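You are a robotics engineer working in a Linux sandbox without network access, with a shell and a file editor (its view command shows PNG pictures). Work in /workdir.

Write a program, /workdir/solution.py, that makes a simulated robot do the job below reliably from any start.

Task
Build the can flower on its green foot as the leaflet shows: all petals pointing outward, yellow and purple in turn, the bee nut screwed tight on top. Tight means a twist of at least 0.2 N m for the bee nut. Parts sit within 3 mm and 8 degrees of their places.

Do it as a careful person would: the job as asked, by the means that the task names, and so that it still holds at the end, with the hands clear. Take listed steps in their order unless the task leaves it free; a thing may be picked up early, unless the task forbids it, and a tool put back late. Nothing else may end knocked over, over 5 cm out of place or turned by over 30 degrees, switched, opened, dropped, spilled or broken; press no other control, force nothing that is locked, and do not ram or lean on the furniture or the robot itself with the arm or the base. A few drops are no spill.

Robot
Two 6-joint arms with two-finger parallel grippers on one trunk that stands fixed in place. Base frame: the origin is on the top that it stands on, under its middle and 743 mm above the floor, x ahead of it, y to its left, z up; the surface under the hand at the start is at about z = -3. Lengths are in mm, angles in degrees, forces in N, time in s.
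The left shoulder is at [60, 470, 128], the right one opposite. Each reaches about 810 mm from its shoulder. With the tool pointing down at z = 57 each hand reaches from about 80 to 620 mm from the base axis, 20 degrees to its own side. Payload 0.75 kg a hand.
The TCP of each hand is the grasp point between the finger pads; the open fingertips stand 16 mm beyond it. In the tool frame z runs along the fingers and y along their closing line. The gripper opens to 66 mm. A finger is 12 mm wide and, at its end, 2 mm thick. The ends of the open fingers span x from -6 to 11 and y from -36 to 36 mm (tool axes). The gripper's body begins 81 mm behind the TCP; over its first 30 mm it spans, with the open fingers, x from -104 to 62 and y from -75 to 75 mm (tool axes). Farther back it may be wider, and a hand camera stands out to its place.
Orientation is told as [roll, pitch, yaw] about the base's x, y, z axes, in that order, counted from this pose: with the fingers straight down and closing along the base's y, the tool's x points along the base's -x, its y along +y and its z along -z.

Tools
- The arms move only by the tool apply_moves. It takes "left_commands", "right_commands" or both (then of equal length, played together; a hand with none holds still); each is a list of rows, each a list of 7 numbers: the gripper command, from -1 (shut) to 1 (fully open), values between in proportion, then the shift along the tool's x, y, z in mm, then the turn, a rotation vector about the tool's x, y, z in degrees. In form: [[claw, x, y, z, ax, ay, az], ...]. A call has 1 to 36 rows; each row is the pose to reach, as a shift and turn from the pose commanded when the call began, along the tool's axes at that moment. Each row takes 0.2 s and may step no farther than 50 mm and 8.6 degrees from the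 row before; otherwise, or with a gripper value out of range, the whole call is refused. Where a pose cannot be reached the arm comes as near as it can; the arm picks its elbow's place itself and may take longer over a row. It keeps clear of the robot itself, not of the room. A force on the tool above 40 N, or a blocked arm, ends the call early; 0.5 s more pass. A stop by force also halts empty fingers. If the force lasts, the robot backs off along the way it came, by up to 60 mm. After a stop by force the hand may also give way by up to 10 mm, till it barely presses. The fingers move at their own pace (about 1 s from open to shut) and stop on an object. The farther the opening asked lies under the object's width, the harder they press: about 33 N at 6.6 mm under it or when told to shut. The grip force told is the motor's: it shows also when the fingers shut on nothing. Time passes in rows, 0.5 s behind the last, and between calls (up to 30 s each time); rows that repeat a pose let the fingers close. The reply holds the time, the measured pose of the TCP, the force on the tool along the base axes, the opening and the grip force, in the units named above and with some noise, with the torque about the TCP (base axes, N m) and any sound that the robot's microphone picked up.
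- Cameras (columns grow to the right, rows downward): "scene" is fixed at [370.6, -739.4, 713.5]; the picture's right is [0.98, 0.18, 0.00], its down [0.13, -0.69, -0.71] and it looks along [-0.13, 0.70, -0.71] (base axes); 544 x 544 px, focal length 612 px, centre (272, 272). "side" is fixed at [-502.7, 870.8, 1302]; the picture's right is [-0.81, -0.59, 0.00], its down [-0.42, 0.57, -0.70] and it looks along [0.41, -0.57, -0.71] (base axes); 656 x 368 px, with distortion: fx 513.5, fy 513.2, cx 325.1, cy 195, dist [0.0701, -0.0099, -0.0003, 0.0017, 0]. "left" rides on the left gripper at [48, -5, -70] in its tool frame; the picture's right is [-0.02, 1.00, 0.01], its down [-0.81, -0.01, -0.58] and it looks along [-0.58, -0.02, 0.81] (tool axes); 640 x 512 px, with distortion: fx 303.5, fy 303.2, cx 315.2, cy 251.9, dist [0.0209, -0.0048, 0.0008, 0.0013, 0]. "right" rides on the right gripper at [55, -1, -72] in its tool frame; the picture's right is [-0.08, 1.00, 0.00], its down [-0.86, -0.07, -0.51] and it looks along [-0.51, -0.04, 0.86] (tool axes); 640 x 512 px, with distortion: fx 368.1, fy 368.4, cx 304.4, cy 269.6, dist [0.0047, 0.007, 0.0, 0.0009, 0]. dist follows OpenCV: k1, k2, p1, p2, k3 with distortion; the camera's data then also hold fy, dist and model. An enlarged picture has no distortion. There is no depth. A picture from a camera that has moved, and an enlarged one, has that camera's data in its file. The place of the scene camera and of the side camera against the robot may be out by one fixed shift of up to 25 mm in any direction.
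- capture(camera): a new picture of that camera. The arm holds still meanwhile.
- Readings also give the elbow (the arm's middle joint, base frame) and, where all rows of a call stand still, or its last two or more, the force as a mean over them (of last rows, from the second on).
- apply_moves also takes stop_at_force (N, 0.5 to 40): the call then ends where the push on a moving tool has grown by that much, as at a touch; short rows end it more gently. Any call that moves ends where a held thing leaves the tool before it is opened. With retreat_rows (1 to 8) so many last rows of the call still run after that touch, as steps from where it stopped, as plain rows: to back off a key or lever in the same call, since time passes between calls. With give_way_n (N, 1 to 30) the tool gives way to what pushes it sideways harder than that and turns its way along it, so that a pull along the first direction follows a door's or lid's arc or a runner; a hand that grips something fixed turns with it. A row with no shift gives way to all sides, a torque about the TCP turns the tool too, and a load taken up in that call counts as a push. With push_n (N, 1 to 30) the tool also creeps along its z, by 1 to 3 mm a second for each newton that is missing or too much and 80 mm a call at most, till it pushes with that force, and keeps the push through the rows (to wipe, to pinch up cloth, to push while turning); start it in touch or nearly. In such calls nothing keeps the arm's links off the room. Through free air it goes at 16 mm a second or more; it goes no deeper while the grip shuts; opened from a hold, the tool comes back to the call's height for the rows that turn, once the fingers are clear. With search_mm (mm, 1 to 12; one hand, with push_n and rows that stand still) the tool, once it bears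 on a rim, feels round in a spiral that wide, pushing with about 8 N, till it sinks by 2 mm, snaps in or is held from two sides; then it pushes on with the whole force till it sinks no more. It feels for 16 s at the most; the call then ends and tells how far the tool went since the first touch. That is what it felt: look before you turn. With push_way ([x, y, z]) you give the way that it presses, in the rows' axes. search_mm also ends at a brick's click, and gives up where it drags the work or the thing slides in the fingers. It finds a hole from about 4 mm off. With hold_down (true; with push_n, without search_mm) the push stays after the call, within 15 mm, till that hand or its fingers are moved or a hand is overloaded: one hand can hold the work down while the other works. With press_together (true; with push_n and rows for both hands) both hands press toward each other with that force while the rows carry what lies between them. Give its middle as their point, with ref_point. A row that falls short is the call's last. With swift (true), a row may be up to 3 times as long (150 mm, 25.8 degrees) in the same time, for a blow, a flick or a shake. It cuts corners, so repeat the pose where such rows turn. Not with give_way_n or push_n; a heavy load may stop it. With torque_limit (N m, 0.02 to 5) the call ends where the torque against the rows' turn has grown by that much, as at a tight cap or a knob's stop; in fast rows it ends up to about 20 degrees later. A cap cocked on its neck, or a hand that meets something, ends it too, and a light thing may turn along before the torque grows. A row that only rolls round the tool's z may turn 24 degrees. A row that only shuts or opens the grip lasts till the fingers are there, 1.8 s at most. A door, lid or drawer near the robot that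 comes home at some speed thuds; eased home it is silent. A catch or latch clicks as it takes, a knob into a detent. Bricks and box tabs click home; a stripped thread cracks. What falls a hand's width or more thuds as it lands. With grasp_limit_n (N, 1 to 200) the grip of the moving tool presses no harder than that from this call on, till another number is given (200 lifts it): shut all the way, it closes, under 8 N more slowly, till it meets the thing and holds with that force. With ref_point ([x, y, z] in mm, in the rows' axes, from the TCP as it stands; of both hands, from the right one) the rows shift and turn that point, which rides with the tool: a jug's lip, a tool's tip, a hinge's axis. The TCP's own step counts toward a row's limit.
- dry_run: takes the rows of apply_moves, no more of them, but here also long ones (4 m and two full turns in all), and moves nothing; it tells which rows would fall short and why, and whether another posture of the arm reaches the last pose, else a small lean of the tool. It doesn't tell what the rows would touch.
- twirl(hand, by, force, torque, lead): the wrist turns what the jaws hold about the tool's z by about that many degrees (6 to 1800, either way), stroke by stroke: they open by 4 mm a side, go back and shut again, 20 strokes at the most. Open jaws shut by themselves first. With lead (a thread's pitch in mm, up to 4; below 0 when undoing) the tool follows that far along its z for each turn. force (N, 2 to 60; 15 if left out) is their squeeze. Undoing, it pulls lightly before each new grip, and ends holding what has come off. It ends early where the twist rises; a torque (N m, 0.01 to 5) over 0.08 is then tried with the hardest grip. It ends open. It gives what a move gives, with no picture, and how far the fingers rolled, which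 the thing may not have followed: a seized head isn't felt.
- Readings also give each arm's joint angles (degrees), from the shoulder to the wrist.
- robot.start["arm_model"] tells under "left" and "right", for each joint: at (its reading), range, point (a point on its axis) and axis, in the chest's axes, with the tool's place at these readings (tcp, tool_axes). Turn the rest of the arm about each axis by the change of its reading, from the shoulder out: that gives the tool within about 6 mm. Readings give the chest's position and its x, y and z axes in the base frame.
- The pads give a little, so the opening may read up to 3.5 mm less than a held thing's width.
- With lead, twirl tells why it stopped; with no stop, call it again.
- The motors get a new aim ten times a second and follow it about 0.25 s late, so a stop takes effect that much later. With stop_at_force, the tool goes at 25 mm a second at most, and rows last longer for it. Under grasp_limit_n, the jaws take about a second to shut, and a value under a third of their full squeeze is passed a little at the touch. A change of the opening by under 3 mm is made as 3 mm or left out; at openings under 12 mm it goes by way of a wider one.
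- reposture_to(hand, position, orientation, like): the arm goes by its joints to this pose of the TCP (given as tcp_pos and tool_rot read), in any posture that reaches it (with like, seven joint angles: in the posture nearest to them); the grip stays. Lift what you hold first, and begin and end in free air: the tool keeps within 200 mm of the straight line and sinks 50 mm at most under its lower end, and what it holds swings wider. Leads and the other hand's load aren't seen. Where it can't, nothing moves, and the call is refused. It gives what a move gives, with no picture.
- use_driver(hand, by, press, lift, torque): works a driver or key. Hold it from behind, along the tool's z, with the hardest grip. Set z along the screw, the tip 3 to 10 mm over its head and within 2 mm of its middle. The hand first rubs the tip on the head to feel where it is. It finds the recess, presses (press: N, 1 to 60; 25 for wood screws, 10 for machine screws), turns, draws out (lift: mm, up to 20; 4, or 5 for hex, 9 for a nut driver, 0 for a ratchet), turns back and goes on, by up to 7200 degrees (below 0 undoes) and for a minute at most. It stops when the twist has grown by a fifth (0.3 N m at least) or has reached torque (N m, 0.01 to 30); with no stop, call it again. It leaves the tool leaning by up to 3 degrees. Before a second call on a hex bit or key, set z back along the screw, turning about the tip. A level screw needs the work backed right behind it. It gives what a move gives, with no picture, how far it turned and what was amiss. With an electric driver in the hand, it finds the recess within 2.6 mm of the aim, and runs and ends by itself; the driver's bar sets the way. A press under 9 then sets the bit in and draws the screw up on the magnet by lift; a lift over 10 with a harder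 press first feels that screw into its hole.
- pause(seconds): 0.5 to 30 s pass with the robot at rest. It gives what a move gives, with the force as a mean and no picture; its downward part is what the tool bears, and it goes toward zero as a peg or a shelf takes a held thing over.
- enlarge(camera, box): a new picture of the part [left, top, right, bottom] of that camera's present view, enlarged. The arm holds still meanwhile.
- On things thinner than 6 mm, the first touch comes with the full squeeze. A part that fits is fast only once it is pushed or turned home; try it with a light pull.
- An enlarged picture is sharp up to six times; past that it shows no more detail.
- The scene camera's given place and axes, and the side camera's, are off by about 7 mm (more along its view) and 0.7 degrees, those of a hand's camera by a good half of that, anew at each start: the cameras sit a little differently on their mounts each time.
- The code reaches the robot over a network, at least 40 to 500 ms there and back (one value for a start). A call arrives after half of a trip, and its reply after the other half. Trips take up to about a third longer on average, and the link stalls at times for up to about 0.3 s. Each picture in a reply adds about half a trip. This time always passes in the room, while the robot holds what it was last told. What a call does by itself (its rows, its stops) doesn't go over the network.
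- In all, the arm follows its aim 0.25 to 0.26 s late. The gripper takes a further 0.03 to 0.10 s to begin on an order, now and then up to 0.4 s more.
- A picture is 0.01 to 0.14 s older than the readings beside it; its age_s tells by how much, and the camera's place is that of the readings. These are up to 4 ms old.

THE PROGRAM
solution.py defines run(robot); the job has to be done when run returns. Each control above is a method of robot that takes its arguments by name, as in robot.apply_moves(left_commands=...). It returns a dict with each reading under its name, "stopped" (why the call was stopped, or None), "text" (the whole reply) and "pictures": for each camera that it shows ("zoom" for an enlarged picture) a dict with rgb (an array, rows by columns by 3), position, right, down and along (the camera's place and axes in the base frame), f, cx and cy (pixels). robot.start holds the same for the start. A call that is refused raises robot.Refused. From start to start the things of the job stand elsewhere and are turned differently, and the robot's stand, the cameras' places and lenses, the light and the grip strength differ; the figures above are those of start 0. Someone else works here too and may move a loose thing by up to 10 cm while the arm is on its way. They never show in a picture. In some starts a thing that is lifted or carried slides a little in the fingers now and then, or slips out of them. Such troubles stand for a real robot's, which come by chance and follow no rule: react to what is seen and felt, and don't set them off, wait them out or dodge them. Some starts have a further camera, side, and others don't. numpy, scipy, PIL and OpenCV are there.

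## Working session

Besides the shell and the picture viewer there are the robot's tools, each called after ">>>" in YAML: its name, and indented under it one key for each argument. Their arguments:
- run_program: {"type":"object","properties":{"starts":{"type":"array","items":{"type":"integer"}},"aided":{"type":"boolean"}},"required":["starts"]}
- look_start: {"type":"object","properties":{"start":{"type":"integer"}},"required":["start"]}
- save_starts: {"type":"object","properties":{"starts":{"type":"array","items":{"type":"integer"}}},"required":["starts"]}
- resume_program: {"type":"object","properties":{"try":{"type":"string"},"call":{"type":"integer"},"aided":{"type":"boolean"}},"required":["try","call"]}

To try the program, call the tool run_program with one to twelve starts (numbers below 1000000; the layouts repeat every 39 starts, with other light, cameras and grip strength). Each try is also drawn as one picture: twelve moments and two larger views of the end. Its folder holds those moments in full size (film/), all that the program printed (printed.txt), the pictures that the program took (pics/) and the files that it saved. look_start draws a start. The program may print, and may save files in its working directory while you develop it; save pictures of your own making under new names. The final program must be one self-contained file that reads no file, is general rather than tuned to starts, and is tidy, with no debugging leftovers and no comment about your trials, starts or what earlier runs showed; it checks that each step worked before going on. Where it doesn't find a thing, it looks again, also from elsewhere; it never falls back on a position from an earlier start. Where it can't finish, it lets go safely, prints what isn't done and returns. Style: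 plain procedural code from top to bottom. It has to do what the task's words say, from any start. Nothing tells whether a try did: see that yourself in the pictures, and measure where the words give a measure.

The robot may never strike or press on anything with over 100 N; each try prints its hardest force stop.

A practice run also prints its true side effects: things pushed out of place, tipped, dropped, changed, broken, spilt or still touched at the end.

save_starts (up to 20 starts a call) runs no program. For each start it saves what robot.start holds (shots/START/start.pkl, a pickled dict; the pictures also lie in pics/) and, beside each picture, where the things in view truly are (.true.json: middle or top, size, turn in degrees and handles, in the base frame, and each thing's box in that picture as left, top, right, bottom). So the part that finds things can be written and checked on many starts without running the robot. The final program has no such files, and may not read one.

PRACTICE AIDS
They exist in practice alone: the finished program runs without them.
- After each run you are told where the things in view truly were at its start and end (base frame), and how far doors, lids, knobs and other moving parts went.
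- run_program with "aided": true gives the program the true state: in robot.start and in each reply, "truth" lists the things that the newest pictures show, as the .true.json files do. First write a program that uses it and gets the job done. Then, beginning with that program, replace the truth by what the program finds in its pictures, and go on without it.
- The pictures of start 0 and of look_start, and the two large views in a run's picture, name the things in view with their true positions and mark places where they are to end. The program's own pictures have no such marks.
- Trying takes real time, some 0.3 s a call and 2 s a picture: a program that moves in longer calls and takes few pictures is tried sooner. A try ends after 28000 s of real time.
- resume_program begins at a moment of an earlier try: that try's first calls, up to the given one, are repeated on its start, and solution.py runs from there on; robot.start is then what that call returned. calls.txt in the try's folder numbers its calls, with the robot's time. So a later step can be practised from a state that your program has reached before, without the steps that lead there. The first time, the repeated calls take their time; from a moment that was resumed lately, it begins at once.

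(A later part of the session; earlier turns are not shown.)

```bash
cd /workdir && cat src/80_handling.py; cat src/85_nut.py
```

```text
# ---------------------------------------------------------------- taking parts, and putting them in their places

def lose(part):
    part["state"] = "lost"
    raise Setback(f"the {part['kind']} is not where it was")


def reach_for(hand, goal, depth):
    """Brings the open fingers down round a part, which stands in between them by this depth."""
    above = poised(hand, goal, FINGERTIP, 4.0)
    travel(hand, joints_for(hand, above @ shift(z=-depth - 18)), rest=0)
    for back, across in ((depth, 1.5), (0, 0.8)):
        glide(hand, above @ shift(z=-back), step=6)
        settle(hand, above @ shift(z=-back), FINGERTIP, across)
    aim = 0.0
    for tolerance in (0.9, 1.0, 1.1, 1.2, 1.3, 1.5, 1.8, 2.2):
        short = dip(hand, shift(z=aim) @ goal, FINGERTIP) + aim
        if norm(miss_of(hand, goal, FINGERTIP)[:2]) > 3 + abs(short):
            break
        if abs(short) < tolerance:
            return
        aim = np.clip(0.7 * aim - 0.4 * short, -2, 2)
    glide(hand, above @ shift(z=-depth - 18), step=6)
    raise Setback("the fingers do not get down round the part")


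def take_hold(hand, part, grasp, play=PLAY):
    ARMS[hand]["gap"] = grip_width(part["kind"]) + play
    reach_for(hand, part["pose"] @ grasp, 22 if part["kind"] == "bee" else 9)
    part["grasp"] = inv(part["pose"]) @ tool_pose(hand)
    part["grasp"] = part["grasp"] @ shift(y=moved(inv(part["grasp"]), moved(grasp, FINGERTIP))[1])
    set_gap(hand, 0)


def has_slipped(hand):
    part = ARMS[hand]["load"]
    return not by_blade(part["grasp"]) and finger_gap(hand) < max(3.0, grip_width(part["kind"]) - 7)


def pick(hand, part, grasp):
    """Takes a loose part, if the grasp still suits it after a last look, lifts it, and sees how it is held."""
    kind, planned, cost = part["kind"], dict(part), start_costs(part, grasp[None], 0)[HANDS.index(hand), 0]
    ARMS[hand]["gap"] = max(LOOKING_GAP, grip_width(kind) + 2 * PLAY)
    if not go_and_look(hand, part["pose"] @ grasp, part) or is_of_flower(part):
        lose(part)
    if not same_part(part, planned, 8) or start_costs(part, grasp[None], 0)[HANDS.index(hand), 0] > cost + 3:
        return
    take_hold(hand, part, grasp)
    part["state"], ARMS[hand]["load"] = "held", part
    part.pop("seat", None)
    glide(hand, shift(z=20) @ tool_pose(hand), step=6)
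    if has_slipped(hand) or not look_in_hand(hand):
        raise Setback(f"the {kind} is not held well")


def draw_back(hand, part, distance=25):
    """Opens the fingers a little and draws them back from a part."""
    tool, ARMS[hand]["load"] = tool_pose(hand), None
    set_gap(hand, grip_width(part["kind"]) + PLAY)
    attempt(glide, hand, tool @ shift(z=-distance), step=7, rest=0, free=False)


def let_go(hand, part, state):
    """Leaves a part where it is. Tells the tool's pose at that."""
    tool = tool_pose(hand)
    part.update(state=state, pose=tool @ inv(part.pop("grasp")))
    draw_back(hand, part)
    return tool


def hand_over(hand, petal, place):
    """Holds a petal up by its blade or its tab, and lets the other hand take it by its knob."""
    kind, taker = petal["kind"], place["taker"]
    travel(hand, joints_for(hand, place["pose"] @ petal["grasp"]))
    if not look_in_hand(hand):
        raise Setback(f"the {kind} is not seen in the hand")
    holder, grasp, ARMS[taker]["gap"] = hand, petal["grasp"], LOOKING_GAP
    petal.update(state="loose", pose=tool_pose(hand) @ inv(grasp))
    try:
        for _ in range(2):
            move = plan(petal, [dict(goal, hands=[taker]) for goal in slot_goals(petal)], regrasp=False)
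            if not move or not go_and_look(taker, petal["pose"] @ move["grasp"], petal):
                raise Setback(f"the {kind} cannot be handed over there")
        take_hold(taker, petal, move["grasp"], 2 * PLAY)
        if abs(finger_gap(taker) - grip_width(kind)) > 3.5:
            raise Setback(f"the other hand has missed the {kind}")
        holder, grasp = taker, petal["grasp"]
    finally:
        petal.update(state="held", grasp=grasp)
        ARMS[holder]["load"] = petal
        draw_back(other(holder), petal, 45)
    petal["setbacks"] = 0
    look_in_hand(taker)


def put_down(hand, part, place):
    """Sets a part on the table for a new grasp."""
    goal = shift(z=place["rises"][0]) @ place["pose"] @ part["grasp"]
    travel(hand, joints_for(hand, shift(z=19) @ goal))
    look_in_hand(hand)
    goal = shift(z=place["rises"][0]) @ place["pose"] @ part["grasp"]
    above = poised(hand, goal, FINGERTIP, 8.0)
    glide(hand, above, step=6)
    settle(hand, above, FINGERTIP, 3.0)
    for rise in (2.5, 0.0, -1.5):
        short = dip(hand, shift(z=rise) @ goal, FINGERTIP, free=False)
        if short > 3 or short + rise < 1:
            break
    let_go(hand, part, "loose")
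    part["pose"] = shift(z=-lowest_point(part)) @ part["pose"]


def set_aside(hand, tree):
    """Lays what the hand holds on a free spot, if need be just as it hangs in the fingers."""
    part = ARMS[hand]["load"]
    places = table_places(part, tree)
    for spot, yaw in itertools.product(free_spots(part, tree), range(0, 360, 60)):
        pose = turn("z", yaw) @ turn("y", 180) @ inv(part["grasp"])
        lowest = min(moved(pose, SHAPES[part["kind"]]["hull"])[:, 2].min(), -FINGERTIP[2] - 2)
        places.append(dict(pose=shift(*spot, WORLD["table"] - lowest) @ pose, rises=(1.0, 20.0), cost=20.0))
    move = plan(part, places, regrasp=False)
    if not move:
        raise Setback(f"there is no place for the {part['kind']}")
    put_down(hand, part, move["place"])


def follow_anchor(part):
    """Lets the rest of the flower follow the pose of its foot or of one of its discs."""
    rings = [foot()] + stacked()
    heights = [0.0] + [seat_height(ring["level"]) + ring["rise"] for ring in rings[1:]]
    base = part["pose"][:3, 3] - UP * heights[[ring is part for ring in rings].index(True)]
    for ring, height in zip(rings, heights):
        ring["pose"] = frame(ring["pose"][:3, :3], base + UP * height)
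    for petal in parts_that_are("built"):
        if "petal" in petal["kind"]:
            petal["pose"] = slot_pose(disc_for(petal), petal["slot"])


def find_flower(hand):
    """Looks for the flower round the place where it stood."""
    part = anchor()
    kind, known = part["kind"], part["pose"]
    rest = shift(z=-WORLD["table"]) @ known
    for joints in overviews(hand, known[:3, 3]):
        travel(hand, joints)
        wide = take_picture(hand)
        for patch in patches(~grown(~grown(colour_mask(wide, part["colour"]), 6), 6), 1000)[:3]:
            place = on_level(wide, outline_of(patch), rest[2, 3] + 10).mean(0)
            guess = likely_poses(wide, kind, patch, place, turned_rests(kind, [rest]), 1)[0]
            part["pose"] = guess = twisted_like(kind, guess, known)
            follow_anchor(part)
            found = look_at(hand, part)
            part["pose"] = part["pose"] if found else known
            follow_anchor(part)
            if found:
                return True
    return False


def look_at_flower(hand, near, part, points=None):
    """Measures by its foot or a disc where the flower stands now, and how that disc is turned."""
    before = part["pose"]
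    if not go_and_look(hand, near, part, points):
        raise Setback("the flower has been moved" if find_flower(hand) else "the flower is not seen")
    follow_anchor(part)
    if norm(six_of(inv(before) @ part["pose"]) * [1, 1, 1, 0, 0, 0.6]) > 8:
        raise Setback("the flower has been moved")


def look_at_rod(hand, near):
    """Measures where the flower stands now, and then from close by where the tip of its rod is."""
    look_at_flower(hand, near, anchor())
    tip = dict(kind="tip", pose=shift(*rod_top()))
    travel(hand, close_views(hand, near, foot(), circle(4, 0, 12) + rod_top())[0])
    picture = zoom_on(hand, part_cloud(tip), 6.0)
    sighting = fit_pose(picture, "tip", tip["pose"], screens_in(picture, rod_top(), foot()), 3.0, (2.0, 0.1))
    if sighting["score"] > 0.6:
        top = on_level(picture, pixels(picture, sighting["local"][:3, 3]), rod_top()[2] - WORLD["table"])[0]
        ray = top - camera_of(picture)[:3, 3]
        doubt = np.eye(2) + 5 * np.outer(ray[:2], ray[:2]) / ray[2] ** 2
        foot()["pose"] = shift(*np.linalg.solve(doubt, (top - rod_top())[:2])) @ foot()["pose"]
        follow_anchor(foot())


def approach(hand, part, pose):
    """Carries a part to just over a pose, and sees there how it is held."""
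    before = part["grasp"]
    for rise, aside in ((0, 0), (20, 20), (20, -20), (30, 0), (60, 0)):
        view = shift(z=16 + rise) @ pose @ before @ shift(y=aside)
        if not rise or joint_room(joints_for(hand, view)) > 0 and clearances(hand, [view], obstacles())[0] > 3:
            travel(hand, joints_for(hand, view), rest=1)
            if look_in_hand(hand):
                break
    else:
        raise Setback(f"the {part['kind']} is not seen in the hand")
    if norm(six_of(inv(before) @ part["grasp"]) * [1, 1, 1, 0.4, 0.4, 0.4]) > 4:
        raise Setback(f"the {part['kind']} has slid in the fingers")


def hover(hand, part, pose, lead):
    """Poises the held part's leading point over where a pose puts it. After some misses it tries a little aside."""
    tries = len(part["failed"])
    pose = shift(*circle(1.0 * (tries > 2 and tries % 2), 0, 1, 60 * tries)[0]) @ pose
    point = moved(inv(part["grasp"]), lead)
    above = poised(hand, pose @ part["grasp"], point, 7.0)
    glide(hand, above, step=2.5)
    settle(hand, above, point, 0.5)
    return pose @ part["grasp"], point


def enter(hand, part, pose, lead):
    """Lowers the held part's leading point into the mouth where a pose puts it."""
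    mouth, point = hover(hand, part, pose, lead)
    if all(dip(hand, shift(z=-depth) @ mouth, point, free=False) > depth - 3 for depth in (4.5, 6.0)):
        glide(hand, shift(z=14) @ mouth, step=5)
        raise Setback(f"the {part['kind']} did not go in")


def thread(hand, part, place):
    """Slides a part down the rod, as far as the hand can follow it."""
    over_rod = shift(z=place["rises"][-1] - 10) @ place["pose"] @ part["grasp"]
    look_at_rod(hand, over_rod)
    seat = frame(place["pose"][:3, :3], foot()["pose"][:3, 3] + UP * seat_height(place["level"]))
    mouth = frame(seat[:3, :3], rod_top())
    approach(hand, part, mouth)
    enter(hand, part, mouth, np.zeros(3))
    tree, gap, rise = obstacles(), finger_gap(hand) + PLAY, 0.0
    while rise < place["rises"][0] and ease(hand, [shift(z=rise) @ seat @ part["grasp"]], gap, tree)[0] < 0.5:
        rise += 2
    glide(hand, shift(z=rise) @ seat @ part["grasp"], step=7, free=False)
    part["level"] = place["level"]
    near, part["pose"] = let_go(hand, part, "built"), seat
    confirm(hand, part, near)


def plant(hand, petal, place):
    """Pushes a petal's tab into a slot of its disc."""
    disc = disc_for(petal)
    rim = moved(disc["pose"], circle(SLOT_RADIUS[disc["kind"]] + 6, PLATE_HEIGHT + 1, 18))
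    look_at_flower(hand, place["pose"] @ petal["grasp"], disc, np.vstack([rim, moved(place["pose"], circle(6, 1, 10))]))
    tab = SHAPES[petal["kind"]]["hull"][:, 2].min()
    approach(hand, petal, shift(z=-tab) @ aligned(slot_pose(disc, place["slot"]), UP + disc["pose"][:3, 2]))
    look_past_fingers(hand, disc)
    seat = aligned(slot_pose(disc, place["slot"]), UP + disc["pose"][:3, 2])
    enter(hand, petal, shift(z=-tab) @ seat, UP * tab)
    glide(hand, shift(z=-0.7) @ seat @ petal["grasp"], step=3, free=False)
    look_in_hand(hand)
    goal, point = seat @ petal["grasp"], moved(inv(petal["grasp"]), UP * tab)
    for least in (1.0, 2.5):
        if least < miss_of(hand, goal, point)[2] < 6:
            dip(hand, shift(z=-1.5) @ goal, point, free=False)
    miss = miss_of(hand, goal, point)
    if norm(miss[:2]) > 5 or miss[2] > 3.5:
        glide(hand, shift(z=18) @ tool_pose(hand), step=5)
        raise Setback(f"the {petal['kind']} has missed its slot")
    true_up(hand, disc)
    petal["slot"] = place["slot"]
    near = let_go(hand, petal, "built")
    follow_anchor(disc)
    confirm(hand, petal, near)


def true_up(hand, disc):
    """Turns a disc that has crept round the rod back, by the petal that the hand holds in it."""
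    swing, hold = wrap(disc_yaw(disc["kind"]) - bearing(disc["pose"][:3, 0]), 60), inv(disc["pose"]) @ tool_pose(hand)
    count = round(abs(swing) / 8)
    for _ in range(count):
        turned = disc["pose"] @ turn("z", swing / count)
        if roomy(hand, [turned @ hold, turned @ hold @ shift(z=-25)], finger_gap(hand), obstacles()).all():
            glide(hand, turned @ hold, step=1, free=False)
            disc["pose"] = turned


def confirm(hand, part, near):
    """Looks whether a part sits in its place on the flower. If not, it is booked as loose or as lost."""
    seat, ARMS[hand]["gap"] = part["pose"], LOOKING_GAP
    allowed = [4, 2, 7] if "petal" in part["kind"] else [8, 80, 15]
    for joints in close_views(hand, near, part):
        travel(hand, joints)
        if look_at(hand, part):
            error = six_of(inv(seat) @ part["pose"])
            if np.less([norm(error[:2]), abs(error[2]), norm(error[3:5])], allowed).all():
                part["checked"] = len(parts_that_are("built"))
                return
    part.update(state="lost" if part["pose"] is seat else "loose", seat=seat)
    look_at_flower(hand, over_flower(hand), anchor())
    raise Setback(f"the {part['kind']} is not seen in its place")


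def nearer_hand():
    return min(HANDS, key=lambda hand: norm(rod_top() - ARMS[hand]["shoulder"]))


def tool_over(hand, place):
    """A tool pose from which the camera looks down on a place."""
    return shift(*place) @ turn("z", bearing(place - ARMS[hand]["shoulder"])) @ turn("y", 160) @ turn("z", 150)


def over_flower(hand):
    return tool_over(hand, rod_top())


def inspect(petals):
    """Looks whether these petals, all of one disc, still sit in their slots."""
    hand = nearer_hand()
    ARMS[hand]["gap"] = FULL_GAP
    look_at_flower(hand, over_flower(hand), anchor(), np.vstack([part_cloud(petal)[::20] for petal in petals]))
    for petal in petals:
        confirm(hand, petal, over_flower(hand))


# ---------------------------------------------------------------- the bee nut

NUT_HEIGHT, NUT_GAP, BEE_WIDTH, PITCH = 12.0, 36.0, 20.5, 1.0
FIRST_PRESS, FULL_PRESS = 12.0, 24.0
# Twists in N m as the wrist reads them. That counts its friction too, so it has to show twice what is asked.
SEATED, TIGHT = 0.12, 0.40


def upright_grasp(height):
    return shift(z=height * WORLD["scale"]) @ grasp_of(0, *LEANS[0])


def stroke_for(hand, grasp, top):
    """The longest run of yaws, clockwise, through which the hand can turn the nut on a rod with this top."""
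    yaws, tree, free = np.arange(0, -720, -10), obstacles(), True
    for rise in (14, -9):
        tools = np.array([shift(*top + UP * rise) @ turn("z", yaw) @ grasp for yaw in yaws])
        free &= roomy(hand, tools, NUT_GAP, tree)
    free[1:] &= np.abs(np.diff(joints_for(hand, tools), axis=0)).max(1) < 30
    return max((run[1:] for run in np.split(yaws, np.flatnonzero(~free))), key=len)


def turning_hands(top, least, height=GRIPS["bee"][1]):
    """The hands that can turn the nut by at least so many tens of degrees in one stroke."""
    return [hand for hand in HANDS if len(stroke_for(hand, upright_grasp(height), top)) >= least]


def nut_can_be_turned(top):
    return bool(turning_hands(top, 19, height=30))


def screw(hand, start, angles, force, point=FINGERTIP):
    """Turns a tool pose clockwise by these angles about a point of the tool, which bears down with a force in N.

    Tells the twist that this takes at the end.
    """
    axis = shift(*moved(start, point))
    tools = [axis @ shift(z=-PITCH * angle / 360) @ turn("z", -angle) @ inv(axis) @ start for angle in angles]
    path = joints_for(hand, tools)
    follow(hand, path + np.outer(force, lead_for_push(hand, path[0], point, -UP)), rest=0, free=False, swift=True)
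    return LINK["last"][hand + "_ft_torque"][2]


def start_nut(hand, bee):
    """Sets the nut on the rod and turns it till it has caught, which a light pull tells."""
    yaws = stroke_for(hand, bee["grasp"], rod_top())
    if len(yaws) < 10:
        raise Setback("there is no room to turn the nut")
    look_at_rod(hand, shift(*rod_top()) @ turn("z", yaws[0]) @ bee["grasp"])
    approach(hand, bee, shift(*rod_top()) @ turn("z", yaws[0]))
    mouth, point = hover(hand, bee, shift(*rod_top()) @ turn("z", yaws[0]), np.zeros(3))
    for depth in (1.5, 3.5):
        dip(hand, shift(z=-depth) @ mouth, point, free=False)
    start, angles = tool_pose(hand), yaws[0] - yaws
    screw(hand, start, angles, 2.0, point)
    if dip(hand, shift(z=4) @ tool_pose(hand), point, free=False) > -2.6 or miss_of(hand, mouth, point)[2] > 2:
        screw(hand, start, angles[::-2], 0.0, point)
        glide(hand, shift(z=14) @ tool_pose(hand), step=5)
        raise Setback("the nut has not caught")
    bee.update(state="built", level=len(stacked()), pose=aligned(tool_pose(hand) @ inv(bee.pop("grasp")), UP))
    bee["rise"], ARMS[hand]["load"] = (bee["pose"] - foot()["pose"])[2, 3] - seat_height(bee["level"]), None
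    set_gap(hand, NUT_GAP)
    glide(hand, shift(z=30) @ tool_pose(hand), rest=0)


def look_at_nut(hand, bee):
    """Measures where the nut is on the rod, and so where the flower stands."""
    seen = look_at(hand, bee, 6.0) and bee["pose"][2, 2] > 0.999
    if seen:
        bee["rise"] = (bee["pose"] - foot()["pose"])[2, 3] - seat_height(bee["level"])
        follow_anchor(bee)
    return seen


def grip_nut(hand, bee, yaw, grasp):
    """Shuts the fingers, which stand open round the nut, on it."""
    goal = shift(*bee["pose"][:3, 3]) @ turn("z", yaw) @ grasp
    glide(hand, goal, step=4)
    settle(hand, goal, FINGERTIP, 0.7)
    if abs(miss_of(hand, goal, FINGERTIP)[2]) > 1.5:
        dip(hand, goal, FINGERTIP)
    set_gap(hand, 0)


def run_nut_down(hand, bee, yaws, grasp):
    """Turns the nut by its rim, stroke by stroke, till it meets the domed bead."""
    for _ in range(3600 // (yaws[0] - yaws[-1])):
        grip_nut(hand, bee, yaws[0], grasp)
        start, angles = tool_pose(hand), yaws[0] - yaws[1::2]
        for piece in np.array_split(angles, 1 if bee["rise"] > 3 else len(angles) // 3):
            seated = screw(hand, start, piece, 0.5) > SEATED
            if seated:
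                break
        set_gap(hand, NUT_GAP)
        screw(hand, start, np.linspace(piece[-1], 0, piece[-1] // 20 + 2), 0.0)
        if not look_at_nut(hand, bee):
            raise Setback("the nut is not seen")
        if seated and bee["rise"] < 3.5:
            return


def tighten(hand, bee, yaws):
    """Twists the nut home by its bee. The fingertips bear on its top, which keeps the foot from turning along."""
    grasp = upright_grasp(NUT_HEIGHT + 3)
    for yaw in yaws[:-9:6]:
        grip_nut(hand, bee, yaw, grasp)
        if finger_gap(hand) < BEE_WIDTH * WORLD["scale"]:
            set_gap(hand, finger_gap(hand) + 4)
            dip(hand, shift(z=-6) @ tool_pose(hand), FINGERTIP, free=False)
            set_gap(hand, 0)
            start, press = tool_pose(hand), FIRST_PRESS
            screw(hand, start, np.zeros(5), np.linspace(1, press, 5))
            for angle in range(6, 91, 6):
                press += 2 * (max(press, LINK["last"][hand + "_ft_force"][2]) < FULL_PRESS)
                bee["twist"] = max(bee["twist"], screw(hand, start, [angle - 3, angle], press))
                held = -6 < finger_gap(hand) - BEE_WIDTH * WORLD["scale"] < 1
                if bee["twist"] >= TIGHT or not held or norm(miss_of(hand, start, FINGERTIP)) > 4.5:
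                    break
            return
        set_gap(hand, NUT_GAP)


def screw_nut(bee):
    """Screws the nut, which has caught, down and tight."""
    grasp, top = upright_grasp(GRIPS["bee"][1]), rod_top()
    hand = max(HANDS, key=lambda hand: len(stroke_for(hand, grasp, top)) - norm(tool_pose(hand)[:3, 3] - top) / 80)
    yaws = stroke_for(hand, grasp, top)
    if len(yaws) < 10:
        raise Setback("there is no room to turn the nut")
    ARMS[hand]["gap"] = NUT_GAP
    travel(hand, joints_for(hand, shift(*bee["pose"][:3, 3] + 30 * UP) @ turn("z", yaws[0]) @ grasp))
    if not look_at_nut(hand, bee):
        look_at_flower(hand, tool_pose(hand), anchor())
        if not go_and_look(hand, tool_pose(hand), bee) or bee["pose"][2, 2] < 0.999:
            lose(bee)
        raise Setback("the nut is not seen well")
    settle(hand, shift(*bee["pose"][:3, 3] + 30 * UP) @ turn("z", yaws[0]) @ grasp, FINGERTIP, 1.5)
    try:
        run_nut_down(hand, bee, yaws, grasp)
        tighten(hand, bee, yaws)
    finally:
        set_gap(hand, NUT_GAP)
        glide(hand, shift(z=35) @ tool_pose(hand), step=7)
    look_at_nut(hand, bee)
```

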